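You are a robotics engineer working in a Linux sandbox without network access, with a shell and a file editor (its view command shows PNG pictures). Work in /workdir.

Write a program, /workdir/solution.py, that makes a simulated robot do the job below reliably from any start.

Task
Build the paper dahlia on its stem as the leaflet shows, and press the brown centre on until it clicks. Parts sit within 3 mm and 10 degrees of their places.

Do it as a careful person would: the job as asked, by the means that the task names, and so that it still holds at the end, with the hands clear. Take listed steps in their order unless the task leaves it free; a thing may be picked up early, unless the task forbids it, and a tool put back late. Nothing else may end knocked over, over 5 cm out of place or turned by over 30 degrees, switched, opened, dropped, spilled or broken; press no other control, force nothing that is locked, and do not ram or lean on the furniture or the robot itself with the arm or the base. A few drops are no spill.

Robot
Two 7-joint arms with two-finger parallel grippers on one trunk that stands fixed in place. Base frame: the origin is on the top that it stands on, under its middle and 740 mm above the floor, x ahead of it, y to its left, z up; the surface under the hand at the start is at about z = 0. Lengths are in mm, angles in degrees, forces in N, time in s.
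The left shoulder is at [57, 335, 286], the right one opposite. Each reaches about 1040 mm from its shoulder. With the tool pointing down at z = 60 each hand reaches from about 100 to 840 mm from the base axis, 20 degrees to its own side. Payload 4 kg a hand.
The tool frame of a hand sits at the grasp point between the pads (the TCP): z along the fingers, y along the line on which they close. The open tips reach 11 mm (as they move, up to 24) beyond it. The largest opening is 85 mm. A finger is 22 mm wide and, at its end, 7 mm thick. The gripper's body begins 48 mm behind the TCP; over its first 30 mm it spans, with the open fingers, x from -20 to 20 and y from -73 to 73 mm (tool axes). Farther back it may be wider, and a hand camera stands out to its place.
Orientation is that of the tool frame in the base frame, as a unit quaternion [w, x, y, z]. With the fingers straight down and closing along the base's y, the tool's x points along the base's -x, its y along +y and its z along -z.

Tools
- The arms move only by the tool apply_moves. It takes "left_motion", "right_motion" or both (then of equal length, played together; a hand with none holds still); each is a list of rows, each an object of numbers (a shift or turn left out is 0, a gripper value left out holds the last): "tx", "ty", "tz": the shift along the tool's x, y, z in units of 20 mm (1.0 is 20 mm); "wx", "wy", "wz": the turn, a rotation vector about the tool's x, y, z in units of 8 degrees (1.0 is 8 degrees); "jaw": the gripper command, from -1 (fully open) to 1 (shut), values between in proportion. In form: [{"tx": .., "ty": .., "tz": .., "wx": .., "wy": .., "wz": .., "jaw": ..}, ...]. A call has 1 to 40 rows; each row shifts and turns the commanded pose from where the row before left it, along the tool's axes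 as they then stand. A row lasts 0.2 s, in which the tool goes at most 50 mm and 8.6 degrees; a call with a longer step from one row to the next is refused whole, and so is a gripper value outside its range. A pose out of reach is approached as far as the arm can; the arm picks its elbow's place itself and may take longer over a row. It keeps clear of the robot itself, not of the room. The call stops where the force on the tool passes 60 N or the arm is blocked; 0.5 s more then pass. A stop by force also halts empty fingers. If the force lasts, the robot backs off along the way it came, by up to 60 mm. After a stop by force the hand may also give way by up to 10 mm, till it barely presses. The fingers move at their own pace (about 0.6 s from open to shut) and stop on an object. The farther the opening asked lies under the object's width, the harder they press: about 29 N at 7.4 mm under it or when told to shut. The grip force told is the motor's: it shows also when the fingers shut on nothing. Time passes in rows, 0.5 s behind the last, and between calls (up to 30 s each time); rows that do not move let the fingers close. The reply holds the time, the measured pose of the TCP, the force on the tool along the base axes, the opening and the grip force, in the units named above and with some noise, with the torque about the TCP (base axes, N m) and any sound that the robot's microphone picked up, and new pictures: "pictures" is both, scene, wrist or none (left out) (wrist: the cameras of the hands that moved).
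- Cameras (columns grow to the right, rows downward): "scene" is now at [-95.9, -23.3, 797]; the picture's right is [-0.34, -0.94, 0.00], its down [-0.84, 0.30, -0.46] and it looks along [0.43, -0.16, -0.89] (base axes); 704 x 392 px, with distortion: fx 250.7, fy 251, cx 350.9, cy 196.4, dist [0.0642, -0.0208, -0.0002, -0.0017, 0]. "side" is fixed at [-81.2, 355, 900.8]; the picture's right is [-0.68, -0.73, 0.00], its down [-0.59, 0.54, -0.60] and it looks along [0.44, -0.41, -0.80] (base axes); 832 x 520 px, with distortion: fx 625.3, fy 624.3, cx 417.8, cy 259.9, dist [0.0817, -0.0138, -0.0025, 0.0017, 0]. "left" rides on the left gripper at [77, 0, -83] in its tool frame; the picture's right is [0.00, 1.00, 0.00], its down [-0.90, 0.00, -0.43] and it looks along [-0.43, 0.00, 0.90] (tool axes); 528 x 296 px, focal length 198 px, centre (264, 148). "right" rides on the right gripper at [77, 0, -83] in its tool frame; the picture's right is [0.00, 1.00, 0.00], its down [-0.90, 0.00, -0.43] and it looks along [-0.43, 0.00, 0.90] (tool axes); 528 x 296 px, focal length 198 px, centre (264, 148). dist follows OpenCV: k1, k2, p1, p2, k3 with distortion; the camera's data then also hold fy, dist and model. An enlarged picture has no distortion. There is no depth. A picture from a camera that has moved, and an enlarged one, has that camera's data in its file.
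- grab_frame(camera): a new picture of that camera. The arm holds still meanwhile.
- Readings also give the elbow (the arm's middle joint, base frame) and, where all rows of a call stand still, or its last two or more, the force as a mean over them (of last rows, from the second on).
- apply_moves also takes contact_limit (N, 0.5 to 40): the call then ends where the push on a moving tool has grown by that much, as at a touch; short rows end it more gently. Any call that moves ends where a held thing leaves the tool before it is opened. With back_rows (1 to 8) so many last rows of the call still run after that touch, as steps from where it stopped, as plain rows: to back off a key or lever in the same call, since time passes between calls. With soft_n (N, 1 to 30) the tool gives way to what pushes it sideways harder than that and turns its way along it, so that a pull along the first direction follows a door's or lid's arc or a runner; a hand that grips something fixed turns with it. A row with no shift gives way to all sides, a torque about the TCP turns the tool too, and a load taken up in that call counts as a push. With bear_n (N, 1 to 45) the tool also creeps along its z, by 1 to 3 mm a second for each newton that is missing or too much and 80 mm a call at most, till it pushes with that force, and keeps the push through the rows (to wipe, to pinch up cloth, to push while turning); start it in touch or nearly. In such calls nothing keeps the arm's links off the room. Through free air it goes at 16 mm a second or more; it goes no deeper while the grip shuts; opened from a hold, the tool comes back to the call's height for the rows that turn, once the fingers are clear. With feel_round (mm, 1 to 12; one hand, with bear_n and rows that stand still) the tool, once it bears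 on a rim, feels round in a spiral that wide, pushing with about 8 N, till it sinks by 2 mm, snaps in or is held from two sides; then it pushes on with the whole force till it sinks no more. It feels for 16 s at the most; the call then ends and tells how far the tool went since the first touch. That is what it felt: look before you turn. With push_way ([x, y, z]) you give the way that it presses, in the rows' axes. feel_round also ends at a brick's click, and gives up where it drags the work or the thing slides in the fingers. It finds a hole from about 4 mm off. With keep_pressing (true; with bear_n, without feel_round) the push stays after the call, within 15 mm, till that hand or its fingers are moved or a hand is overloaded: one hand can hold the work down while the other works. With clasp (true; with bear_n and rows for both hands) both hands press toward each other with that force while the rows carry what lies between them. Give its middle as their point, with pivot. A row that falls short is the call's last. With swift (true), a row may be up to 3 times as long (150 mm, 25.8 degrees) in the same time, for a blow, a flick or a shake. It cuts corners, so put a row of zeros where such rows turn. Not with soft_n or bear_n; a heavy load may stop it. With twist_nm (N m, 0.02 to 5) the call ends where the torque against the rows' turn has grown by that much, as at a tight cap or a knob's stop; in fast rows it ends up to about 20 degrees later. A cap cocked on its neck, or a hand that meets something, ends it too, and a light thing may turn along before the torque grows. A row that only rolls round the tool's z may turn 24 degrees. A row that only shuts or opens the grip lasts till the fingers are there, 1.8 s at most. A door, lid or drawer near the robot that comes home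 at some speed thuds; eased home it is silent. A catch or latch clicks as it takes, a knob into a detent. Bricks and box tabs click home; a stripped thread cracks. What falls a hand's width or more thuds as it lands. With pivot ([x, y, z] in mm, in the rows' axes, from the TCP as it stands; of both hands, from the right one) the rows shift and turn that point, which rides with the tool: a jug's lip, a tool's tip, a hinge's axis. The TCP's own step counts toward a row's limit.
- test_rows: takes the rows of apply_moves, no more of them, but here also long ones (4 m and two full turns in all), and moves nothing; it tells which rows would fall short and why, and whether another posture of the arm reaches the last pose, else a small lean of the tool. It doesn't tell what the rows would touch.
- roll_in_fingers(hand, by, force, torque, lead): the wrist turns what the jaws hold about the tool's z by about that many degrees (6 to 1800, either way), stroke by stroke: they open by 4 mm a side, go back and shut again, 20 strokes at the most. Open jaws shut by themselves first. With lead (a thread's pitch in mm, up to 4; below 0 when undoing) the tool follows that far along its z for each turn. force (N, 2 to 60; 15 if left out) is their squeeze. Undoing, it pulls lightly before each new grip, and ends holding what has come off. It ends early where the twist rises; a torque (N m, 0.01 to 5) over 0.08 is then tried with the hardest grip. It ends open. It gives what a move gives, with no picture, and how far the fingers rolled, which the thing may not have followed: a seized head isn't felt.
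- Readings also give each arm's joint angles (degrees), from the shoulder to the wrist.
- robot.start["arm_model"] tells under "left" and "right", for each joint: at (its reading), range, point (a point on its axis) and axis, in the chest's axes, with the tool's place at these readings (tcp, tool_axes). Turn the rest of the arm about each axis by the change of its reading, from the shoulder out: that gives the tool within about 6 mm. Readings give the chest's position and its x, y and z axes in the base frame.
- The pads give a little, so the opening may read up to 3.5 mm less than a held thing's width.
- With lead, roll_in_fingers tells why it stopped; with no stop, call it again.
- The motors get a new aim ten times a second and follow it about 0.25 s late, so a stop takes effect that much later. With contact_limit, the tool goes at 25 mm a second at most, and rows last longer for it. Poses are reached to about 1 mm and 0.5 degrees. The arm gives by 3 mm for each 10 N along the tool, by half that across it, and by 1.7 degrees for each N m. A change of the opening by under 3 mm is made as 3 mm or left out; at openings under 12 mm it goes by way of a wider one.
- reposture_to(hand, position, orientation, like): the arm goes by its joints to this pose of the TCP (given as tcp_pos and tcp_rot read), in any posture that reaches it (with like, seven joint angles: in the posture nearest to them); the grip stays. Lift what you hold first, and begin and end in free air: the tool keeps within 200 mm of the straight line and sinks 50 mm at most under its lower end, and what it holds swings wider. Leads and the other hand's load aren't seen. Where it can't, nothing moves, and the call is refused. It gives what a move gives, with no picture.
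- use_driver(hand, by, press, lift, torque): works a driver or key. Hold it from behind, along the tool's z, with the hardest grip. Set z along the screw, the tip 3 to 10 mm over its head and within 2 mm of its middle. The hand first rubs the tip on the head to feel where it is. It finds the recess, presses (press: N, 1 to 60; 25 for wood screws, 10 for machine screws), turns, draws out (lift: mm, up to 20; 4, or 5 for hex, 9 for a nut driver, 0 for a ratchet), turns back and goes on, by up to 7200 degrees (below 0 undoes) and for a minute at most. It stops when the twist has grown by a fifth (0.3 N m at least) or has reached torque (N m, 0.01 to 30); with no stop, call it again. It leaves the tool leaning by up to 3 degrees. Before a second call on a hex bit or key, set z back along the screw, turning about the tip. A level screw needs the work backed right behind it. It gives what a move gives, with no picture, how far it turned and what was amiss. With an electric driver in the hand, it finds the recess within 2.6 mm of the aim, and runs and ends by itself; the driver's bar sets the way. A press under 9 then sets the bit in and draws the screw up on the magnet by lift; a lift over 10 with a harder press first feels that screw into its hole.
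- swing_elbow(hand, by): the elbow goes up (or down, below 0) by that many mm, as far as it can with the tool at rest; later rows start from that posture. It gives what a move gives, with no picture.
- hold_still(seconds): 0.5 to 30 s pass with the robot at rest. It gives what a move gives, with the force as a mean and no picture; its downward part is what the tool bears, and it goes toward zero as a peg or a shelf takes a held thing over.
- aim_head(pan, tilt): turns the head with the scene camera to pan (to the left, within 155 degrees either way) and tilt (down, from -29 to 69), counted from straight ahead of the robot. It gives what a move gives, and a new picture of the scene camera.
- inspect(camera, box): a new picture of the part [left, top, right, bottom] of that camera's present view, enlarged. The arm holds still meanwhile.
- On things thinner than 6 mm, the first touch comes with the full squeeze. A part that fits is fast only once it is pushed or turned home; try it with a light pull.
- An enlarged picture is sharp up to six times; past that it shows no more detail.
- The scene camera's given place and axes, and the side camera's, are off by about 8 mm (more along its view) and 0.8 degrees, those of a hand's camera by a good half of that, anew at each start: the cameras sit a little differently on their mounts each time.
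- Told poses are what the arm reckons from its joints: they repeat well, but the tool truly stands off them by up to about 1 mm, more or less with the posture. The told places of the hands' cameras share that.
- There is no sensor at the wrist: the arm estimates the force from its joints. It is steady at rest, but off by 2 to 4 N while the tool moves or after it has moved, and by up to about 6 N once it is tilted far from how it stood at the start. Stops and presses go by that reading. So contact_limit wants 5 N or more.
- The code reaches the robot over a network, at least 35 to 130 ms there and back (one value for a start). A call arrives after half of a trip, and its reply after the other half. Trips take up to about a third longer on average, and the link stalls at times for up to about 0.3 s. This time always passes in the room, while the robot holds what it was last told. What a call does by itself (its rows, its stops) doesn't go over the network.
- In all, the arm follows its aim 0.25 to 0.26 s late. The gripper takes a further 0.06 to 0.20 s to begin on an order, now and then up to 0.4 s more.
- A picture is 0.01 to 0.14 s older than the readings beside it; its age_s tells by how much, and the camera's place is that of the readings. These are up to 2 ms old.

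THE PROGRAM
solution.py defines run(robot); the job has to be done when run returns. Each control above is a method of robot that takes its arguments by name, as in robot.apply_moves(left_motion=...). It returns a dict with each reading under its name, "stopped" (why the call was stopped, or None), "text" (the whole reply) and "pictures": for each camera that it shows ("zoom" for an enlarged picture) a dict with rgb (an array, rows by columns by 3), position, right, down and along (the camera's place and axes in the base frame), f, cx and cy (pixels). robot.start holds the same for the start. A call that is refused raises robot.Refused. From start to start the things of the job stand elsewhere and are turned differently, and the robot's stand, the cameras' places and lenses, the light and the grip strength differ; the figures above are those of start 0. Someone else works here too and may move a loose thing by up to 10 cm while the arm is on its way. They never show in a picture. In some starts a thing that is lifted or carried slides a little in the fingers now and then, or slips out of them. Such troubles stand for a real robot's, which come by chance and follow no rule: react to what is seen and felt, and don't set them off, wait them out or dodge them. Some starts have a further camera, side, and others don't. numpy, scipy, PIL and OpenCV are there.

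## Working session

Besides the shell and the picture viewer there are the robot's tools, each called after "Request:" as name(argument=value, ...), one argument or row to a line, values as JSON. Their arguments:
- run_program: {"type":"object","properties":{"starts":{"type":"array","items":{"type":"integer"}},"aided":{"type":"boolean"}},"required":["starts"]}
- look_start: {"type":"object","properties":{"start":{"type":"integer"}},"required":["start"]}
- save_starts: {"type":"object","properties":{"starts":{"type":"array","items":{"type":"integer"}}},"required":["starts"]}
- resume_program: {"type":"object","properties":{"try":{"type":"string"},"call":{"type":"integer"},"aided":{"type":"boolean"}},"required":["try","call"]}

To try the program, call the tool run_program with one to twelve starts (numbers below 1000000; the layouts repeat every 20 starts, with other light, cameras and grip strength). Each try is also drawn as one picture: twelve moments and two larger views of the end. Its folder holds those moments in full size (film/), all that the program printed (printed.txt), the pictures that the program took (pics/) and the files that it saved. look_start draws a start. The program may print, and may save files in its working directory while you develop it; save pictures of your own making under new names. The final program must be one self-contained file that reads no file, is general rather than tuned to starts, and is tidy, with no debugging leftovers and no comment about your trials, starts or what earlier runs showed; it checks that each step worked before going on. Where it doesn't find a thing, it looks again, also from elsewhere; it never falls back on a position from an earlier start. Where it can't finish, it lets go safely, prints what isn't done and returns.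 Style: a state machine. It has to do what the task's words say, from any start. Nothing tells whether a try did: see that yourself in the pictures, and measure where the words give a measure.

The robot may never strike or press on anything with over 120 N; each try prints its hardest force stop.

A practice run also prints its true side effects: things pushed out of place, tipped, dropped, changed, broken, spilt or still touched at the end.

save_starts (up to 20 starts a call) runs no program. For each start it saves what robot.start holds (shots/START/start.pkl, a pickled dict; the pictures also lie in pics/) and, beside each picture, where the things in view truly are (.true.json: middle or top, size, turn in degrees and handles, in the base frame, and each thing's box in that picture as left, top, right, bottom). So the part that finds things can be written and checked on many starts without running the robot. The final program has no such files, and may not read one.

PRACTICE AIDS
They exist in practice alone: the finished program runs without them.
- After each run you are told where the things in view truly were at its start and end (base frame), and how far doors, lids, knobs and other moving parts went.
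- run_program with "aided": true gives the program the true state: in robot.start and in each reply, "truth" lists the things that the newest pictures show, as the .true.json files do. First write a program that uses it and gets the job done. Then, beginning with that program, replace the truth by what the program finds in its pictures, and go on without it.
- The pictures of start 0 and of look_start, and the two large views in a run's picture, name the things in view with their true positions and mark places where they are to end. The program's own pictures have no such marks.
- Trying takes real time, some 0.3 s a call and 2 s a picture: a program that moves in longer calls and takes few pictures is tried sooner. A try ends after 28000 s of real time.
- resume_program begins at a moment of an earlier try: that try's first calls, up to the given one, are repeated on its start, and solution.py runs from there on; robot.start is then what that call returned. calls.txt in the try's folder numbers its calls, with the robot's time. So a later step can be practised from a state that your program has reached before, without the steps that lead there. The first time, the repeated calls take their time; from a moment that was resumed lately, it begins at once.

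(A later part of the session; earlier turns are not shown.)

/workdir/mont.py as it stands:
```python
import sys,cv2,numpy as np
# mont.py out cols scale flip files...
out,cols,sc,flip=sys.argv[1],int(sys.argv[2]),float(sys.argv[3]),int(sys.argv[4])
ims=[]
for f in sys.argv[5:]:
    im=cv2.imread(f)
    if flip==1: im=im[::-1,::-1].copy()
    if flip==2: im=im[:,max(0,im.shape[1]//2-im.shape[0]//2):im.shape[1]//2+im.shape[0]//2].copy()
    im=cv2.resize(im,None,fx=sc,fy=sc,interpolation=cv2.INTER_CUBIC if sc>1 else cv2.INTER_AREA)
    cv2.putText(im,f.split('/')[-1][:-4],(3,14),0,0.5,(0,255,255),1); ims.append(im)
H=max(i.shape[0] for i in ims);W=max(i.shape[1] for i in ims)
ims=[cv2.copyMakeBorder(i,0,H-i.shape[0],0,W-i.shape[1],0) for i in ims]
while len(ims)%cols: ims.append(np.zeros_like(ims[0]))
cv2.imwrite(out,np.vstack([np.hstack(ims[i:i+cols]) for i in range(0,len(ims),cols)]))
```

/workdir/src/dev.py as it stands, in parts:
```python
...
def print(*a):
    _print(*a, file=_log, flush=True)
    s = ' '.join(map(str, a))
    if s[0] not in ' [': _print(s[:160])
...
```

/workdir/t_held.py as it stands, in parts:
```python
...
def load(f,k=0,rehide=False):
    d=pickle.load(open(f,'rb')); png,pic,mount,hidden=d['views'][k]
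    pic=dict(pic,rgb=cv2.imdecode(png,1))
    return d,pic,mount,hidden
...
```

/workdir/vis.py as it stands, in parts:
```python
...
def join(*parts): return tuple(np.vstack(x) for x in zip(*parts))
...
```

```bash
cd /workdir; ls runs | tail -9; sed -n '/\[find\] stamen/,$p' runs/019_start80/log.txt | cut -c1-200 | head -24; echo ----; sed -n '/DROP medium/,$p' runs/019_start81/log.txt | cut -c1-200 | head -14; echo ----; sed -n '/DROP medium/,$p' runs/019_start82/log.txt | cut -c1-200 | head -12; grep -n "passed its limit" -B5 -A3 runs/019_start82/log.txt | cut -c1-220; echo ----; sed -n '/DROP medium/,$p' runs/019_start83/log.txt | cut -c1-200 | head -18; echo ----; sed -n '/DROP brown/,$p' runs/019_start90/log.txt | cut -c1-200 | head -22
```

```text
018_start76
019_start80
019_start81
019_start82
019_start83
019_start85
019_start86
019_start87
019_start90
[find] stamen ring #534 t=690.0 left
[examine] stamen ring #537 t=695.4 left
     test_rows: left hand would fall short: row 6, 7, 8, 9, 10, 11, 12 (row 6: the arm would meet the other arm; short by 55.0 mm and 5.0 degrees; no clear posture reaches the last pose from here; it 
   choose: none
[examine] stamen ring #538 t=695.4 left
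   choose right at[315.5 -24.8 274. ] lean[0. 0.] yaw -99.8 wind 150 slack 223  0.0s
[examine] stamen ring #545 t=703.5 right
     test_rows: left hand would fall short: row 4, 5, 6, 7, 8, 9, 10 (row 4: the arm would meet the other arm; short by 61.0 mm and 6.0 degrees; no clear posture reaches the last pose from here; it do
   choose: none
[examine] stamen ring #553 t=715.1 left
   choose: none
[examine] stamen ring #559 t=724.6 left
   choose: none
[examine] stamen ring #563 t=732.0 right
   choose: none
[examine] stamen ring #566 t=735.3 right
   choose: none
[examine] stamen ring #569 t=739.9 right
   choose: none
[examine] stamen ring #572 t=744.0 right
stamen ring, examine: it is nowhere in sight
[recover] stamen ring #572 t=744.0 right
[find] stamen ring #572 t=744.0 right
[examine] stamen ring #575 t=749.0 right
----
DROP medium petal ring at [  0.3  87.6 221.8] from stem
medium petal ring, align: the left arm was stopped: dropped
[recover] medium petal ring #267 t=346.0 left
[find] medium petal ring #269 t=348.7 left
[examine] medium petal ring #272 t=353.6 left
   choose right at[311.4  71.1 230. ] lean[0. 0.] yaw -132.1 wind 190 slack 182  0.0s
   d028 1.00 at[311.4  68.5  39. ] lean[169.8 -59.2] yaw -46.3   TRUE c[311.0, 68.0, 24.0] yaw -172.0 tilt 180 z[9.0, 39.0]
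[grasp] medium petal ring #279 t=363.6 right
   choose: none
medium petal ring, grasp: no hand can get at it
[recover] medium petal ring #279 t=363.6 right
[find] medium petal ring #279 t=363.6 right
[examine] medium petal ring #282 t=370.6 right
   choose right at[314.6  69.2 230. ] lean[0. 0.] yaw -152.5 wind 210 slack 182  0.0s
----
DROP medium petal ring at [-24.3 110.8 221.3] from stem
medium petal ring, align: the right arm was stopped: dropped
[recover] medium petal ring #311 t=402.4 right
[find] medium petal ring #313 t=405.2 right
[examine] medium petal ring #316 t=410.7 right
   choose right at[249.  125.1 230. ] lean[0. 0.] yaw -122.7 wind 190 slack 165  0.0s
   d032 0.65 at[237.1 129.   25.5] lean[38.6  0.6] yaw 94.5   TRUE c[237.0, 120.0, 38.0] yaw 5.0 tilt 38 z[-8.0, 83.0]
[grasp] medium petal ring #324 t=423.0 right
   choose: none
medium petal ring, grasp: no hand can get at it
[recover] medium petal ring #324 t=423.0 right
[find] medium petal ring #324 t=423.0 right
78-[grasp] large petal ring #225 t=291.9 right
79-   choose right at[ 373.  -185.4   36.7] lean[-0.1 -0.1] yaw -122.1 wind 148 slack 102 skew 0 0.0s
80-   d021 0.99 at[ 372.8 -185.8    8.9] lean[ 0.1 -0. ] yaw 12.8   TRUE c[372.0, -187.0, 20.0] yaw -90.0 tilt 0 z[9.0, 31.0]
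81-   feel [ -0.1  -0.1 -37.3] left -0.5 [ 372.8 -185.2   44.7]
82-   feel [ 0.  0. -8.] left 0.9 [ 372.8 -185.    38.6]
83:     #247 t=318.6 apply_moves stopped=stopped in row 1 (right hand): the force on the tool passed its limit at 60 N (the readings are from after the stop) heard=None [372.7, -185.3, 38.4] [0.4, 1.3, 0.4] w 19.2 []
84-[lift] large petal ring #248 t=319.5 right
85-   d022 1.00 at[ 372.7 -186.6  200.7] lean[ 1.  -0.7] yaw 11.7 | rel at[  0.8   0.6 -29.5] lean[-0.1  0.8] yaw 133.7 w 19.2  TRUE c[372.0, -188.0, 212.0] yaw -91.0 tilt 1 z[199.0, 224.0]
86-[align] large petal ring #252 t=323.9 right
----
DROP medium petal ring at [-32.3 111.1 221.1] from stem
medium petal ring, align: the right arm was stopped: dropped
[recover] medium petal ring #253 t=323.9 right
[find] medium petal ring #255 t=326.8 right
[examine] medium petal ring #258 t=331.9 right
   choose right at[300.7  17.2 230. ] lean[0. 0.] yaw -114.7 wind 170 slack 226  0.0s
   d028 0.60 at[283.2  30.3  27.8] lean[43.9  3.3] yaw 32.1   TRUE c[283.0, 19.0, 40.0] yaw 53.0 tilt 44 z[-24.0, 103.0]
[examine] medium petal ring #266 t=343.4 right
   choose right at[315.4 -74.9 254. ] lean[0. 0.] yaw -104.8 wind 150 slack 208  0.0s
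   d029 0.38 at[275.4  34.4  85.3] lean[ 58.8 -26.8] yaw 2.0   TRUE c[283.0, 19.0, 40.0] yaw 53.0 tilt 44 z[-24.0, 103.0]
[examine] medium petal ring #273 t=352.7 right
   choose right at[277.7 -15.6 230. ] lean[0. 0.] yaw -94.6 wind 150 slack 212  0.0s
   d030 0.73 at[282.9  30.1  28.5] lean[42.1  5.5] yaw 2.1   TRUE c[283.0, 19.0, 40.0] yaw 53.0 tilt 44 z[-24.0, 103.0]
[grasp] medium petal ring #285 t=375.1 right
   choose: none
medium petal ring, grasp: no hand can get at it
[recover] medium petal ring #285 t=375.1 right
[find] medium petal ring #285 t=375.1 right
----
DROP brown centre at [ 13.2  55.7 222.1] from stem
brown centre, align: the left arm was stopped: dropped
[recover] brown centre #593 t=769.9 left
[find] brown centre #595 t=772.6 left
[examine] brown centre #598 t=777.9 left
   choose right at[ 265.1 -125.2  284. ] lean[0. 0.] yaw -104.8 wind 150 slack 174  0.0s
   d076 0.45 at[253.6 -86.6 161.4] lean[66.8 47.2] yaw 75.9   TRUE c[282.0, -67.0, 141.0] yaw -89.0 tilt 3 z[127.0, 155.0]
[examine] brown centre #605 t=786.4 right
brown centre, examine: it is nowhere in sight
[recover] brown centre #632 t=830.0 right
[find] brown centre #632 t=830.0 right
[examine] brown centre #635 t=835.0 right
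   choose right at[ 265.1 -125.2  284. ] lean[0. 0.] yaw -144.8 wind 190 slack 174  0.0s
   d077 0.31 at[ 264.7 -130.    95.1] lean[-18.2  -2.4] yaw -3.3   TRUE c[282.0, -67.0, 141.0] yaw -89.0 tilt 3 z[127.0, 155.0]
[examine] brown centre #642 t=843.2 right
brown centre, examine: it is nowhere in sight
[recover] brown centre #668 t=884.5 right
[find] brown centre #668 t=884.5 right
[examine] brown centre #671 t=888.9 right
   choose right at[ 265.1 -125.2  284. ] lean[0. 0.] yaw 175.2 wind 230 slack 174  0.0s
   d078 0.32 at[ 268.9 -118.4  139.3] lean[ 120.8 -107.3] yaw -96.1   TRUE c[282.0, -67.0, 141.0] yaw -89.0 tilt 3 z[127.0, 155.0]
[examine] brown centre #678 t=896.7 right
```

```bash
cd /workdir && python3 mont.py /tmp/m.png 4 0.62 0 runs/019_start81/d028*.jpg runs/019_start82/d032*.jpg runs/019_start83/d030*.jpg runs/019_start90/d076*.jpg; cat runs/019_start82/calls.txt | sed -n 238,250p; grep -h -A3 "^\[grasp\] stamen" runs/01[0-8]_start{0,20,26}/printed.txt 2>/dev/null | head; ls runs | head -30
```

```text
238 309.4 s apply_moves
239 310.1 s apply_moves
240 310.9 s apply_moves
241 311.6 s apply_moves
242 312.4 s apply_moves
243 313.2 s apply_moves
244 314.8 s apply_moves
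245 316.4 s apply_moves
246 317.7 s apply_moves
247 318.6 s apply_moves
248 319.5 s apply_moves
249 321.1 s apply_moves
250 322.8 s apply_moves
[grasp] stamen ring #547 t=624.3 right
   choose left at[ 239.7 -318.    40.3] lean[-0.3  0.8] yaw 72.2 wind 146 slack 43 skew 0 3.3s
   refine d136 at[ 239.2 -317.7    8.6] lean[0.2 1.6] yaw 11.8 overlap 0.63  TRUE c[240.0, -317.0, 21.0] yaw -132.0 tilt 0 z[9.0, 33.0]
stamen ring, grasp: it has moved
--
[grasp] stamen ring #563 t=651.5 right
   choose left at[ 239.5 -318.3   41.9] lean[ 0.7 -0. ] yaw 72.4 wind 147 slack 39 skew 0 3.7s
   refine d139 at[ 239.6 -317.6   10. ] lean[0.6 0.3] yaw 12.1 overlap 0.60  TRUE c[240.0, -317.0, 21.0] yaw -132.0 tilt 0 z[9.0, 33.0]
stamen ring, grasp: it has moved
--
002_start1
003_start0
004_start0
005_start6
006_start6
007_start6
008_start6
009_start6
010_start11
010_start7
011_start26
011_start31
011_start37
011_start38
012_start26
012_start31
012_start37
012_start38
013_start26
014_start26
015_start31
016_start31
017_start31
017_start37
017_start38
017_start43
017_start44
017_start45
017_start48
017_start59
```

View /tmp/m.png

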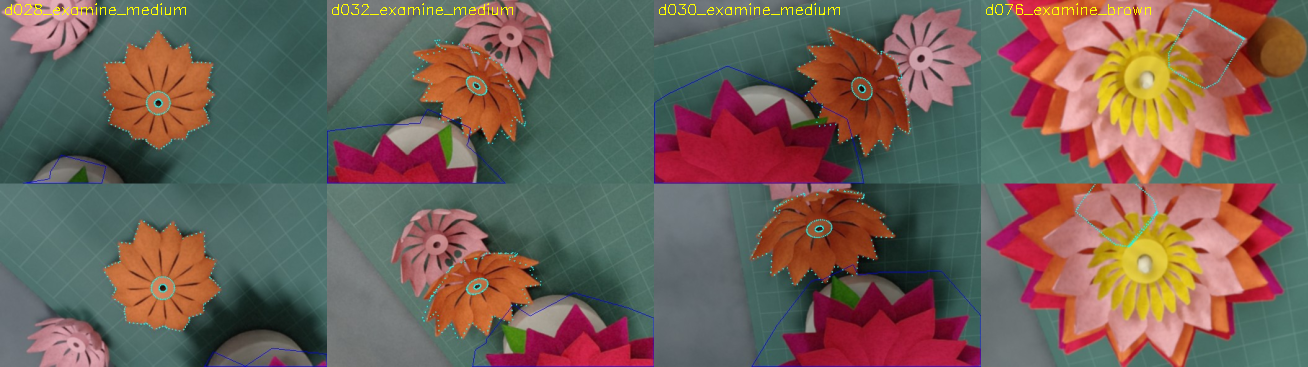

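View /workdir/runs/019_start80/film.png

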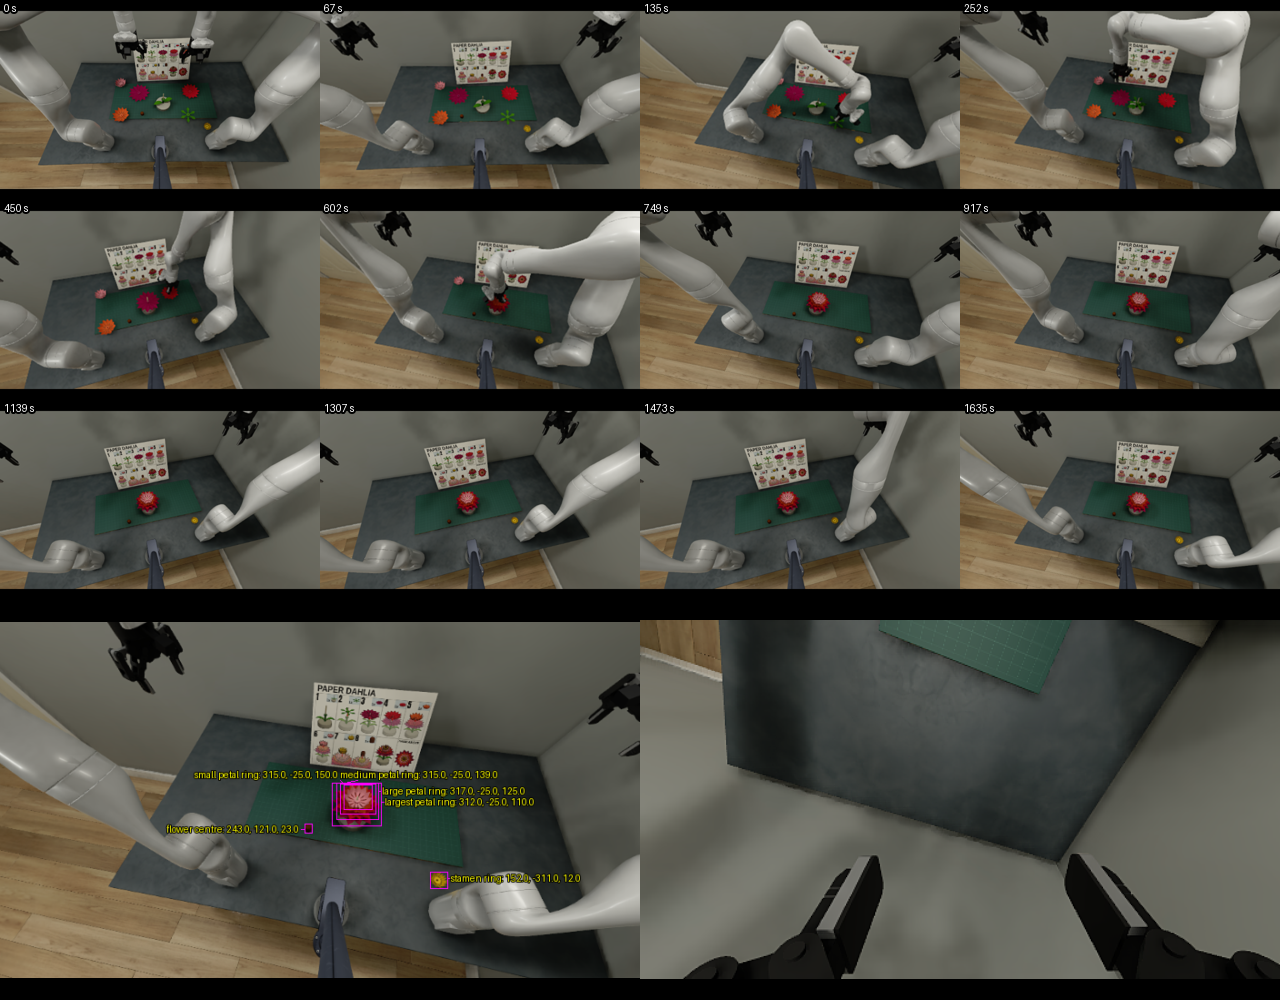

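```bash
cd /workdir && python3 - <<'E'
import json,glob
for s in range(20):
    f=glob.glob('shots/%d/pics/*scene.true.json'%s)
    if not f: continue
    t=json.load(open(f[0])); t=t if isinstance(t,list) else t.get('things',t)
    print(s,' '.join('%s(%d,%d,%d t%s)'%(x['name'][:6],*x['centre'],x.get('tilt')) for x in t if x['name'].split()[0] in('stamen','flower','medium')))
E
for f in runs/01[1-9]*/; do g=$f/log.txt; [ -f $g ] || g=$f/printed.txt; grep -H -B3 "left the tool heard" $g | grep -E "^\S*\[(lift|align|set_down|thread)|left the tool" | sed 's/.*runs.//; s/apply_moves stopped=stopped in//; s/the held thing left the tool//' | cut -c1-150; done
```

```text
0 medium(234,262,24 t0) stamen(152,-311,12 t0) flower(244,120,23 t0)
1 medium(319,256,24 t0) stamen(234,-426,21 t0) flower(491,215,23 t0)
2 medium(200,331,24 t0) stamen(200,-340,21 t0) flower(447,329,23 t0)
3 medium(214,255,24 t0) stamen(230,-429,21 t0) flower(501,234,23 t0)
4 medium(250,230,24 t0) stamen(196,-458,15 t23) flower(506,223,23 t0)
5 medium(241,368,18 t13) stamen(262,-366,21 t0) flower(452,252,23 t0)
6 medium(246,319,24 t0) stamen(240,-317,21 t0) flower(477,304,23 t0)
7 medium(241,344,24 t0) stamen(225,-371,21 t0) flower(449,274,23 t0)
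8 medium(310,362,19 t15) stamen(291,-344,21 t0) flower(383,273,23 t0)
9 medium(251,282,24 t0) stamen(196,-306,15 t22) flower(477,298,23 t0)
10 medium(251,230,24 t0) stamen(252,-436,21 t0) flower(356,242,23 t0)
11 medium(235,305,21 t21) stamen(229,-368,21 t0) flower(373,248,23 t0)
12 medium(243,204,24 t0) stamen(215,-434,21 t0) flower(464,241,23 t0)
13 medium(202,289,22 t21) stamen(224,-304,21 t0) flower(508,283,23 t0)
14 medium(231,337,24 t0) stamen(262,-282,21 t0) flower(454,323,23 t0)
15 medium(224,261,24 t0) stamen(238,-383,21 t0) flower(372,332,23 t0)
16 medium(294,262,19 t15) stamen(282,-478,21 t0) flower(264,107,23 t0)
17 medium(259,338,24 t0) stamen(202,-318,18 t39) flower(457,299,23 t0)
18 medium(232,393,24 t0) stamen(165,-283,21 t0) flower(137,83,12 t90)
19 medium(204,247,22 t25) stamen(195,-333,15 t20) flower(496,300,23 t0)
012_start31//printed.txt-[lift] medium petal ring #231 t=312.1 left
012_start31//printed.txt-[align] medium petal ring #235 t=316.4 left
012_start31//printed.txt:     #236 t=319.1  row 7 (left hand):  heard=thud [259.6, 200.7, 230.3] [-1.1, 0.3, 0.3] w 9.7 []
012_start31//printed.txt:     #359 t=503.1  row 1 (left hand):  heard=None [228.1, -368.3, 42.1] [1.4, 1.2, 0.3] w 45.1 []
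012_start38//printed.txt-[lift] small petal ring #274 t=373.4 right
012_start38//printed.txt:     #275 t=374.7  row 5 (right hand):  heard=None [205.2, 195.8, 82.4] [-0.2, 0.6, 0.9] w 9.5 []
012_start38//printed.txt-[set_down] brown centre #463 t=659.7 right
012_start38//printed.txt:     #465 t=661.6  row 4 (right hand):  heard=thud [208.1, 186.0, 163.8] [0.9, 2.3, 1.1] w 12.8 []
012_start38//printed.txt-[lift] brown centre #631 t=914.1 right
012_start38//printed.txt:     #632 t=915.6  row 5 (right hand):  heard=None [209.9, 187.1, 94.0] [0.4, 2.9, -0.7] w 15.1 []
012_start38//printed.txt-[lift] brown centre #696 t=1014.4 right
012_start38//printed.txt:     #697 t=1016.0  row 5 (right hand):  heard=None [208.7, 186.8, 93.3] [0.3, 1.8, 0.2] w 14.8 []
014_start26//printed.txt:     #15 t=478.3  row 1 (left hand):  heard=None [240.9, -313.6, 40.9] [0.5, 0.7, 0.5] w 48.4 []
014_start26//printed.txt:     #137 t=588.7  row 1 (left hand):  heard=None [238.2, -312.2, 41.3] [0.5, 0.3, 1.7] w 47.3 []
017_start38//printed.txt-[lift] large petal ring #189 t=247.9 right
017_start38//printed.txt:     #190 t=249.8  row 5 (right hand):  heard=None [390.5, -159.9, 93.6] [-1.0, 0.3, -1.1] w 11.2 []
018_start31//log.txt:     #194 t=255.9  row 1 (right hand):  heard=None [455.8, -246.8, 38.3] [2.9, 0.4, 4.7] w 20.0 []
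018_start61//log.txt:     #81 t=106.4  row 1 (left hand):  heard=None [240.8, -314.9, 37.2] [0.2, -2.3, 2.6] w 20.0 []
018_start62//log.txt-[lift] brown centre #411 t=567.3 left
018_start62//log.txt-[align] brown centre #415 t=571.7 left
018_start62//log.txt:     #416 t=574.1  row 8 (left hand):  heard=thud [369.5, 203.7, 231.1] [-0.1, 1.3, 0.6] w 13.7 []
018_start69//log.txt:     #83 t=102.9  row 1 (left hand):  heard=None [253.9, -163.1, 36.9] [-0.1, -0.6, -0.1] w 20.1 []
018_start69//log.txt:     #131 t=172.2  row 1 (left hand):  heard=None [413.0, 141.4, 38.2] [1.1, 0.6, 0.5] w 19.5 []
018_start74//log.txt:     #131 t=169.3  row 1 (left hand):  heard=None [413.0, 204.7, 37.8] [-1.3, 0.1, 1.3] w 20.1 []
018_start75//log.txt:     #268 t=343.7  row 1 (right hand):  heard=None [224.6, 260.7, 39.1] [0.8, -0.4, 0.6] w 19.9 []
019_start80//log.txt-[lift] large petal ring #281 t=369.6 right
019_start80//log.txt:     #282 t=371.1  row 5 (right hand):  heard=None [422.7, -236.9, 92.6] [0.3, 1.2, -1.3] w 10.4 []
019_start87//log.txt:     #159 t=211.0  row 1 (left hand):  heard=None [414.5, 154.8, 38.2] [-0.9, -1.1, 0.5] w 19.6 []
```

```bash
cd /workdir && cat build.sh && wc -l src/*.py && cat src/a_geometry.py
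```

```text
cd /workdir; cat src/a_geometry.py src/b_vision.py src/c_room.py src/d_arm.py src/e_job.py > main.py
if [ "$1" = final ]; then cp main.py solution.py; else cat main.py src/dev.py "$@" > solution.py; fi
  228 src/a_geometry.py
  313 src/b_vision.py
  133 src/c_room.py
  172 src/d_arm.py
   76 src/dev.py
  539 src/e_job.py
 1461 total
"""Builds the paper dahlia on its stem and presses the brown centre on.

The head camera finds the things on the table. The hand cameras, calibrated on the stem, measure
each part where it lies, in the fingers and on the stem, by matching a model of its shape.
Lengths are in mm, angles in degrees, forces in N.
"""
import heapq
from dataclasses import dataclass
from enum import Enum, auto
from itertools import product

import cv2
import numpy as np
from scipy.optimize import least_squares

# ---------------------------------------------------------------------------------------------
# Geometry
# ---------------------------------------------------------------------------------------------

UP = np.array([0.0, 0.0, 1.0])
FINGERS_DOWN = np.diag([-1.0, 1.0, -1.0])


def norm(vectors):
    return np.linalg.norm(vectors, axis=-1)


def unit(vectors):
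    return vectors / np.maximum(norm(vectors), 1e-9)[..., None]


def wrap(angle, period=360.0):
    return (angle + period / 2) % period - period / 2


def bearing(vector):
    return np.degrees(np.arctan2(vector[1], vector[0]))


def turn(x, y, z):
    """The rotation matrix of a rotation vector."""
    return cv2.Rodrigues(np.radians([x, y, z]))[0]


def turn_vector(matrix):
    return np.degrees(cv2.Rodrigues(matrix)[0].ravel())


def lean_to(axis):
    """The rotation vector that takes the vertical to this axis by the shortest way."""
    hinge = np.array([1e-7 - axis[1], axis[0], 0])
    return unit(hinge) * np.degrees(np.arctan2(norm(hinge), axis[2]))


def circle(radius, height, count):
    angles = np.arange(count) * 2 * np.pi / count
    return np.stack([radius * np.cos(angles), radius * np.sin(angles), np.full(count, height)], 1)


def solid(profile, count=32):
    """Points on a body of revolution, given as (radius, height) pairs."""
    return np.vstack([circle(radius, height, count) for radius, height in profile])


class Pose:
    """A place and three axes. Calling it maps points from its own frame to the outer one."""

    def __init__(self, at=(0, 0, 0), axes=np.eye(3)):
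        self.at, self.axes = np.array(at, float), axes

    def __call__(self, points):
        return np.asarray(points) @ self.axes.T + self.at

    def __matmul__(self, other):
        return Pose(self(other.at), self.axes @ other.axes)

    def inverse(self):
        return Pose(-self.at @ self.axes, self.axes.T)

    def shifted(self, shift):
        return Pose(self.at + shift, self.axes)

    def raised_to(self, height):
        return Pose([*self.at[:2], height], self.axes)

    def spun(self, angle):
        return Pose(self.at, self.axes @ turn(0, 0, angle))

    def turned(self, vector, pivot):
        """Turned by a rotation vector about a point, both in the outer frame."""
        return Pose(pivot, turn(*vector)) @ self.shifted(-pivot)

    def nudged(self, step):
        """Shifted by the first three numbers and turned by the last three, in the outer axes."""
        return Pose(self.at + step[:3], turn(*step[3:]) @ self.axes)

    @property
    def axis(self):
        return self.axes[:, 2]

    @property
    def tilt(self):
        return norm(lean_to(self.axis))

    @property
    def yaw(self):
        return bearing((turn(*-lean_to(self.axis)) @ self.axes)[:, 0])


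# ---------------------------------------------------------------------------------------------
# The kit
# ---------------------------------------------------------------------------------------------

MAT_TOP = 9.0
STAND_FOOT = ((52, 0), (52, 28))
COLLAR_RADIUS, COLLAR_TOP = 12.0, 85.0
PIN_TOP = 155.0
PIN = ((3, COLLAR_TOP), (3, PIN_TOP - 3), (1.5, PIN_TOP))
LEAVES = np.array(list(product((-69, 69), (-20, 20), (42, 72)))) @ turn(0, 0, 22).T
HUB_HEIGHT, HOLE_RADIUS = 10.0, 3.2
HUB = ((10, 0), (10, HUB_HEIGHT))
CAP = ((11.9, 0.4), (11.9, 20.8), (9, 25.5))
LEAFLET_HEIGHT, LEAFLET_SLOPE = 265.0, 0.52


def petal_ring(fold, length, slopes, half_widths, cup, short=None):
    """The four-cornered faces of a ring of petals, with a long petal along x.

    slopes and half_widths run from a petal's root to its tip, and cup says how far its edges curl
    up. With short (share of the length, rise at the root, extra slope), a shorter petal stands
    between each two long ones.
    """
    steps = length * np.array([0.2, 0.2, 0.15, 0.15, 0.15, 0.15])
    width = np.array(half_widths)
    curl = cup * width ** 2 / width.max()
    kinds = []
    for share, rise, steeper in [(1, 0, 0)] + ([short] if short else []):
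        slope = np.radians(np.add(slopes, steeper))
        out = 8.5 + np.append(0, np.cumsum(share * steps * np.cos(slope)))
        up = 1.5 + rise + np.append(0, np.cumsum(share * steps * np.sin(slope)))
        bend = np.interp(np.arange(7), np.arange(6) + 0.5, slope)
        edge = np.stack([out - curl * np.sin(bend), width, up + curl * np.cos(bend)], 1)
        kinds.append(np.stack([edge, np.stack([out, 0 * out, up], 1), edge * [1, -1, 1]], 1))
    petals = kinds * fold
    mesh = np.array([petal @ turn(0, 0, 360 * k / len(petals)).T for k, petal in enumerate(petals)])
    corners = [mesh[:, :-1, :-1], mesh[:, 1:, :-1], mesh[:, 1:, 1:], mesh[:, :-1, 1:]]
    return np.stack(corners, 3).reshape(-1, 4, 3)


@dataclass
class Colour:
    hue: tuple
    saturation: tuple


@dataclass
class Grip:
    """How a part is held.

    The pads close on its axis at the height pinch and reach bite beyond. Once they touch it they
    are told to close by squeeze, which narrows the part by the share give.
    """
    width: float
    pinch: float
    bite: float
    opened: float
    squeeze: float
    give: float = 0.0

    @property
    def on_hub(self):
        return self.pinch < HUB_HEIGHT


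@dataclass(eq=False)
class Part:
    """A part's frame has its origin under the middle of its core and its z along the hole."""
    name: str
    colour: Colour
    fold: int
    faces: np.ndarray
    core: tuple
    grip: Grip

    def __post_init__(self):
        self.points = np.vstack([self.faces.reshape(-1, 3), solid(self.core)])
        self.radius = norm(self.points[:, :2]).max()
        self.height = self.points[:, 2].max()
        self.middle = UP * self.height / 2
        self.period = 360 / self.fold
        self.is_ring = len(self.faces) > 0


def hub_grip(bite):
    return Grip(width=20, pinch=8, bite=bite, opened=25, squeeze=8)


LEAF_GREEN = Colour((68, 128), (0.42, 1))
MAT_GREEN = Colour((135, 185), (0.18, 0.8))

CALYX = Part('calyx', LEAF_GREEN, 6,
             petal_ring(6, 46.4, (10, 5, 3, 2, 5, 2), (2.1, 3.5, 4.9, 7.3, 10.5, 7.2, 1.7), 0.09),
             HUB, hub_grip(4))
LARGEST = Part('largest petal ring', Colour((312, 344), (0.6, 1)), 7,
               petal_ring(7, 73.8, (1, 5, 9, 12, 13, 9), (3.7, 5.9, 8.4, 13.1, 13.4, 7.8, 0.5),
                          0.13, (0.92, 0.7, 0.8)),
               HUB, hub_grip(4))
LARGE = Part('large petal ring', Colour((345, 366), (0.72, 1)), 7,
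             petal_ring(7, 62.5, (-2, 8, 19, 28, 33, 27), (3.5, 5.3, 8.4, 13.7, 13.9, 8.4, 2.3),
                        0.1, (0.924, 0.5, 1.8)),
             HUB, hub_grip(3.7))
MEDIUM = Part('medium petal ring', Colour((5, 30), (0.55, 1)), 6,
              petal_ring(6, 57.3, (2, 15, 31, 46, 52, 44), (2.6, 5.1, 8.2, 12.2, 11.5, 6.3, 1),
                         0.14, (0.933, 0.6, 2.6)),
              HUB, hub_grip(3.3))
SMALL = Part('small petal ring', Colour((335, 378), (0.17, 0.68)), 6,
             petal_ring(6, 49.5, (0, 9, 40, 60, 72, 69), (2.7, 3.5, 5.7, 8.9, 9.6, 6.6, 2),
                        0.38, (0.96, -0.1, 3.9)),
             HUB, hub_grip(3))
STAMENS = Part('stamen ring', Colour((30, 62), (0.5, 1)), 10,
               petal_ring(10, 29.1, (-4, 38, 59, 70, 80, 83), (2.4, 1.5, 2.3, 2.9, 2.9, 2.3, 1.4),
                          0.39, (0.951, 0.6, 3.8)),
               HUB, Grip(width=48.8, pinch=21, bite=6, opened=56, squeeze=3.4, give=0.014))
CENTRE = Part('brown centre', Colour((2, 36), (0.5, 1)), 360, np.zeros((0, 4, 3)),
              CAP, Grip(width=24, pinch=20, bite=6, opened=36, squeeze=8))

LEAFLET_ORDER = (CALYX, LARGEST, LARGE, MEDIUM, SMALL, STAMENS, CENTRE)
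```

```bash
cd /workdir && cat src/b_vision.py
```

```text
# ---------------------------------------------------------------------------------------------
# Seeing
# ---------------------------------------------------------------------------------------------

def sample(image, pixels):
    spots = pixels.reshape(len(pixels), -1, 2).astype(np.float32)
    values = cv2.remap(image, spots, None, cv2.INTER_LINEAR, borderMode=cv2.BORDER_REPLICATE)
    return values.reshape(pixels.shape[:-1] + image.shape[2:])


def coloured(hsv, colour):
    """Where a picture has this colour, leaving out the faint tint that it casts into shadows."""
    hue, saturation, value = np.moveaxis(hsv, -1, 0)
    mask = (hue - colour.hue[0]) % 360 < colour.hue[1] - colour.hue[0]
    mask &= (saturation > colour.saturation[0]) & (saturation <= colour.saturation[1])
    chroma = saturation * value
    mask &= chroma > 0.025
    return mask & (chroma > 0.14 * np.percentile(chroma[mask], 75)) if mask.any() else mask


class View:
    """A picture with its camera. mount corrects the told camera pose; hidden bodies are ignored."""

    def __init__(self, picture, mount=np.zeros(6), hidden=()):
        self.image = cv2.GaussianBlur(np.asarray(picture['rgb'], np.float32), (0, 0), 0.8)
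        self.hsv = cv2.cvtColor(self.image / 255, cv2.COLOR_RGB2HSV)
        self.size = np.array(self.image.shape[1::-1])
        self.focal = np.array([picture['f'], picture.get('fy', picture['f'])], float)
        self.middle = np.array([picture['cx'], picture['cy']]) - 0.5
        axes = np.stack([picture['right'], picture['down'], picture['along']], 1)
        self.told = Pose(picture['position'], axes)
        self.remount(mount)
        self.usable = 1 - self.draw(hulls=hidden)

    def hide(self, part, pose):
        drawn = self.draw(pose(part.faces), [pose(solid(part.core))])
        self.usable *= 1 - cv2.dilate(drawn, np.ones((5, 5)))

    def remount(self, mount):
        self.camera = self.told @ Pose(mount[:3], turn(*mount[3:]))

    def project(self, points):
        seen = (points - self.camera.at) @ self.camera.axes
        return self.middle + self.focal * seen[..., :2] / np.maximum(seen[..., 2:], 1)

    def ray(self, pixel):
        return self.camera.axes @ unit(np.append((pixel - self.middle) / self.focal, 1))

    def scale(self, point):
        """Pixels for each mm at this point."""
        return self.focal[0] / max((point - self.camera.at) @ self.camera.axis, 1)

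    def shows(self, pixels):
        inside = ((pixels > 2) & (pixels < self.size - 3)).all(-1)
        return inside & (sample(self.usable, pixels) > 0.5)

    def draw(self, faces=(), hulls=(), shrink=1):
        """The mask that these faces and convex bodies cover."""
        def corners(points):
            pixels = (self.project(points) + 0.5) / shrink - 0.5
            return np.round(16 * np.clip(pixels, -3e4, 3e4)).astype(np.int32)

        mask = np.zeros(self.size[::-1] // shrink, np.uint8)
        for face in corners(faces) if len(faces) else ():
            cv2.fillConvexPoly(mask, face, 1, shift=4)
        for body in hulls:
            cv2.fillConvexPoly(mask, cv2.convexHull(corners(body)), 1, shift=4)
        return mask.astype(np.float32)

    def contrast(self, pixels, normals, offsets):
        """The colour step across an edge and the brightness, at each offset along its normal."""
        across = normals[:, None, None]
        along = across[..., ::-1] * [-1, 1] * np.arange(-3, 4, 1.5)[:, None]
        spots = pixels[:, None, None] + offsets[:, None, None] * across + along
        ahead = sample(self.image, spots + 0.75 * across).mean(2)
        behind = sample(self.image, spots - 0.75 * across).mean(2)
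        return norm(ahead - behind), norm(ahead + behind) / 2

    def find_edges(self, pixels, normals, reach):
        """For each pixel: how far along its normal the likeliest edge lies, and how sure it is."""
        offsets = np.arange(-np.ceil(reach) - 1, np.ceil(reach) + 1.1, 0.5)
        step, brightness = self.contrast(pixels, normals, offsets)
        peaks = (step[:, 1:-1] >= step[:, :-2]) & (step[:, 1:-1] > step[:, 2:])
        strength = np.pad(peaks, ((0, 0), (1, 1))) * step / (brightness + 40)
        best = (np.sqrt(strength) * np.exp(-0.5 * (offsets / reach) ** 2)).argmax(1)
        each = np.arange(len(best))
        before, at, after = (step[each, best + k] for k in (-1, 0, 1))
        between = 0.25 * (before - after) / np.minimum(before - 2 * at + after, -1e-9)
        sureness = np.clip((strength[each, best] - 0.008) / 0.04, 0, 1) * self.shows(pixels)
        return offsets[best] + np.clip(between, -0.5, 0.5), sureness


class Silhouettes:
    """Compares a part's model with the patches of its colour in some views."""

    def __init__(self, part, views, shrink=1):
        def shrunk(view, mask):
            size = tuple(int(side) for side in view.size // shrink)
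            return cv2.resize(mask.astype(np.float32), size, interpolation=cv2.INTER_AREA)

        self.part, self.views, self.shrink = part, views, shrink
        self.core = solid(part.core)
        self.masks = [shrunk(view, coloured(view.hsv, part.colour)) for view in views]
        self.usable = [shrunk(view, view.usable) for view in views]

    def drawn(self, pose):
        faces, core = pose(self.part.faces), pose(self.core)
        return [view.draw(faces, [core], self.shrink) for view in self.views]

    def misfit(self, pose, blur):
        """The difference between model and pictures, blurred by that many pixels."""
        skip = max(1, int(blur))
        return np.concatenate([
            cv2.GaussianBlur((drawn - mask) * usable, (0, 0), blur)[::skip, ::skip].ravel()
            for drawn, mask, usable in zip(self.drawn(pose), self.masks, self.usable)])

    def fit(self, pose, blurs, give):
        """Gauss-Newton steps on the pose; give is how far each coordinate is likely to be off."""
        pixel = self.shrink / np.mean([view.scale(pose.at) for view in self.views])
        centred, back = pose @ Pose(self.part.middle), Pose(-self.part.middle)
        total = np.zeros(6)
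        for blur in blurs:
            def misfit(step):
                return self.misfit(centred.nudged(total + step) @ back, blur)

            probe = 0.5 * blur * pixel * np.repeat([1, np.degrees(1 / self.part.radius)], 3)
            error = misfit(np.zeros(6))
            slopes = np.stack([(misfit(step) - misfit(-step)) / 2 for step in np.diag(probe)], 1)
            weighted = slopes.T / (1 + (error / 0.5) ** 2)
            pull = 0.5 * (probe / give) ** 2
            total -= probe * np.linalg.solve(weighted @ slopes + np.diag(pull + 1e-3),
                                             weighted @ error + pull * total / probe)
        return centred.nudged(total) @ back

    def cost(self, pose):
        return np.sum(self.misfit(pose, 1) ** 2)

    def best_spin(self, pose):
        count = 12 if self.part.is_ring else 1
        return min((pose.spun(self.part.period * k / count) for k in range(count)), key=self.cost)

    def overlap(self, pose):
        """Intersection over union in the worst view, not counting colour far from the model."""
        shares = []
        for view, drawn, mask, usable in zip(self.views, self.drawn(pose), self.masks, self.usable):
            margin = int(12 * view.scale(pose.at) / self.shrink) | 1
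            near = cv2.dilate(drawn, np.ones((margin, margin))) * usable
            shares.append((drawn * mask * near).sum() / ((np.maximum(drawn, mask) * near).sum() + 1))
        return min(shares)


def rim_edge(view, pose, radius, height, count):
    """Model points on a circle, with the edge's normals in the picture."""
    points = circle(radius, height, count)
    pixels = view.project(pose(points))
    return points, unit(np.roll(pixels, -1, 0) - np.roll(pixels, 1, 0))[:, ::-1] * [1, -1]


def hull_edge(view, pose, profile, count):
    """Model points on the outline of a body of revolution, with its normals in the picture."""
    points = solid(profile, 96)
    pixels = view.project(pose(points))
    order = cv2.convexHull(pixels.astype(np.float32), returnPoints=False)[:, 0]
    order = np.append(order, order[0])
    sides = np.diff(pixels[order], axis=0)
    run = np.append(0, np.cumsum(norm(sides)))
    at = (np.arange(count) + 0.5) * run[-1] / count
    spread = np.stack([np.interp(at, run, points[order, k]) for k in range(3)], 1)
    return spread, unit(sides[np.searchsorted(run, at) - 1])[:, ::-1] * [1, -1]


def joined(*edges):
    return tuple(np.vstack(column) for column in zip(*edges))


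def stand_edges(view, pose):
    return joined(hull_edge(view, pose, PIN, 90), hull_edge(view, pose, STAND_FOOT, 70),
                  rim_edge(view, pose, COLLAR_RADIUS, COLLAR_TOP, 40))


def petal_edge(view, pose, part):
    """Model points on the outline of the petals, with its normals in the picture."""
    roots, tips = (part.faces[:, ends].reshape(-1, 3) for ends in ([0, 3], [1, 2]))
    points = np.vstack([roots + share * (tips - roots) for share in (0.25, 0.75)])
    normals = unit(view.project(pose(tips)) - view.project(pose(roots)))[:, ::-1] * [1, -1]
    normals, pixels = np.vstack([normals, normals]), view.project(pose(points))
    covered = view.draw(pose(part.faces), [pose(solid(part.core))])
    free = sample(covered, pixels + 2.5 * normals) + sample(covered, pixels - 2.5 * normals)
    outline = np.abs(free - 1) < 0.3
    return points[outline], normals[outline]


def part_edges(part):
    """A function that gives the part's outline and the rims on the side that the camera sees."""
    def edges(view, pose):
        from_above = pose.inverse()(view.camera.at)[2] > part.middle[2]
        radius, height = part.core[-1 if from_above else 0]
        outline = petal_edge(view, pose, part) if part.is_ring else hull_edge(view, pose, CAP, 100)
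        hole = [rim_edge(view, pose, HOLE_RADIUS, height, 20)] if part.is_ring or not from_above else []
        return joined(outline, rim_edge(view, pose, radius, height, 40), *hole)
    return edges


def fit_edges(views, edges, place, give, reaches):
    """Fits the numbers from which place(numbers, view) makes a pose to the edges in the views.

    Returns them with the share of the model's edge that was found where it belongs.
    """
    def offsets(numbers):
        return np.concatenate([
            ((view.project(place(numbers, view)(points)) * normals).sum(1) - seen) / spread
            for view, (points, normals, seen, spread) in zip(views, matches)])

    def residuals(numbers):
        error = offsets(numbers)
        worth = weights * min(1, 50 * len(views) / len(weights))
        return np.append(np.sign(error) * np.sqrt(worth * np.log1p(error ** 2)), numbers / give)

    numbers = np.zeros(len(give))
    for reach in reaches:
        matches, weights, shown = [], [], 0
        for view in views:
            pose = place(numbers, view)
            points, normals = edges(view, pose)
            pixels = view.project(pose(points))
            span = max(reach * view.scale(pose(points.mean(0))), 1.5)
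            offset, sureness = view.find_edges(pixels, normals, span)
            matches.append((points, normals, (pixels * normals).sum(1) + offset, max(0.3 * span, 0.5)))
            weights = np.append(weights, sureness)
            shown += view.shows(pixels).sum()
        numbers = least_squares(residuals, numbers, x_scale=give, max_nfev=8).x
    return numbers, ((np.abs(offsets(numbers)) < 2) & (weights > 0.3)).sum() / max(shown, 1)


def fit_pose(views, edges, pose, give, reaches):
    step, share = fit_edges(views, edges, lambda step, _: pose.nudged(step), np.array(give), reaches)
    return pose.nudged(step), share


def scan_edges(view, edges, pose, span, pitch):
    """The level shift of the pose, within span, at which the model's edges have most contrast."""
    points, normals = edges(view, pose)
    line = np.arange(-span, span + 0.01, pitch)
    shifts = np.array(list(product(line, line, [0])))
    pixels = view.project(pose(points) + shifts[:, None])
    gap = max(1, 0.7 * pitch * view.scale(pose.at))
    image = cv2.GaussianBlur(view.image, (0, 0), gap)
    ahead, behind = sample(image, pixels + gap * normals), sample(image, pixels - gap * normals)
    step = norm(ahead - behind) / (norm(ahead + behind) / 2 + 40)
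    return pose.shifted(shifts[(np.minimum(step, 0.25) * view.shows(pixels)).sum(1).argmax()])


def calibrate(views, rough):
    """Finds a hand camera's mount and the stand's place that agree with all its views of it."""
    marks = np.vstack([circle(10, COLLAR_TOP, 4), circle(50, 28, 4), [UP * PIN_TOP] * 4])
    seen = []
    for view in views:
        near = scan_edges(view, stand_edges, rough, 20, 1.5)
        pose, _ = fit_pose([view], stand_edges, near, (5, 5, 4, 0.6, 0.6, 0.1), (3, 2, 1, 0.5))
        seen.append(view.project(pose(marks)))

    def place(numbers, view):
        view.remount(numbers[:6])
        return rough.shifted([*numbers[6:], 0])

    def mark_errors(numbers):
        poses = [place(numbers, view) for view in views]
        return np.ravel([view.project(pose(marks)) for view, pose in zip(views, poses)]) - np.ravel(seen)

    first = least_squares(mark_errors, np.zeros(8), loss='soft_l1').x
    rest, share = fit_edges(views, stand_edges, lambda rest, view: place(first + rest, view),
                            np.array([5, 5, 5, 0.5, 0.5, 0.5, 5, 5]), (1.5, 1, 0.5, 0.3))
    return (first + rest)[:6], place(first + rest, views[0]), share


def match(part, views, guesses, give=(3, 3, 3, 4, 4, 4)):
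    """The pose, from any of the guesses, whose edges fit best, and the share of them that does."""
    edges = part_edges(part)
    fits = [fit_pose(views, edges, guess, give, (3, 2, 1.5, 1, 0.6)) for guess in guesses]
    pose, _ = max(fits, key=lambda fit: fit[1] + 0.02 * fit[0].axis[2])
    return fit_pose(views, edges, pose, give, (1, 0.6))


def locate(part, views, near):
    """The pose of a part that lies somehow near this point, and how well its model fits."""
    rough, fine = Silhouettes(part, views, 4), Silhouettes(part, views, 2)
    lines, sums = np.eye(3) * 1e-3, near * 1e-3
    for view in views:
        mask = coloured(view.hsv, part.colour).astype(np.uint8)
        size = int(4 * view.scale(near)) | 1
        _, _, stats, middles = cv2.connectedComponentsWithStats(
            cv2.morphologyEx(mask, cv2.MORPH_CLOSE, np.ones((size, size))))
        if len(middles) < 2:
            return Pose(near), 0
        appeal = stats[1:, cv2.CC_STAT_AREA] / (100 + norm(middles[1:] - view.project(near)))
        ray = view.ray(middles[1 + appeal.argmax()])
        across = np.eye(3) - np.outer(ray, ray)
        lines, sums = lines + across, sums + across @ view.camera.at
    middle = np.linalg.solve(lines, sums)

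    if part.is_ring:
        leans = [(0, 0), (180, 0), *product([30], range(0, 360, 60)), *product([140], range(0, 360, 90))]
    else:
        leans = [(0, 0), (180, 0), *product([90], range(0, 360, 45))]
    give = np.array([20, 20, 20, 30, 30, 30])
    poses = [Pose(middle, turn(0, 0, way) @ turn(lean, 0, 0)) @ Pose(-part.middle) for lean, way in leans]
    poses = [rough.best_spin(rough.fit(pose, (5, 4, 3, 3), give)) for pose in poses]
    poses = [fine.best_spin(rough.fit(pose, (2, 1.5, 1), give)) for pose in sorted(poses, key=rough.cost)[:5]]
    poses = sorted((fine.fit(pose, (2, 1.5, 1), give) for pose in poses), key=fine.cost)[:3]
    poses.append(poses[0] @ Pose(2 * part.middle, turn(180, 0, 0)))
    pose, share = match(part, views, poses + [pose.spun(part.period / 2) for pose in poses])
    return pose, share * (fine.overlap(pose) > 0.5)
```

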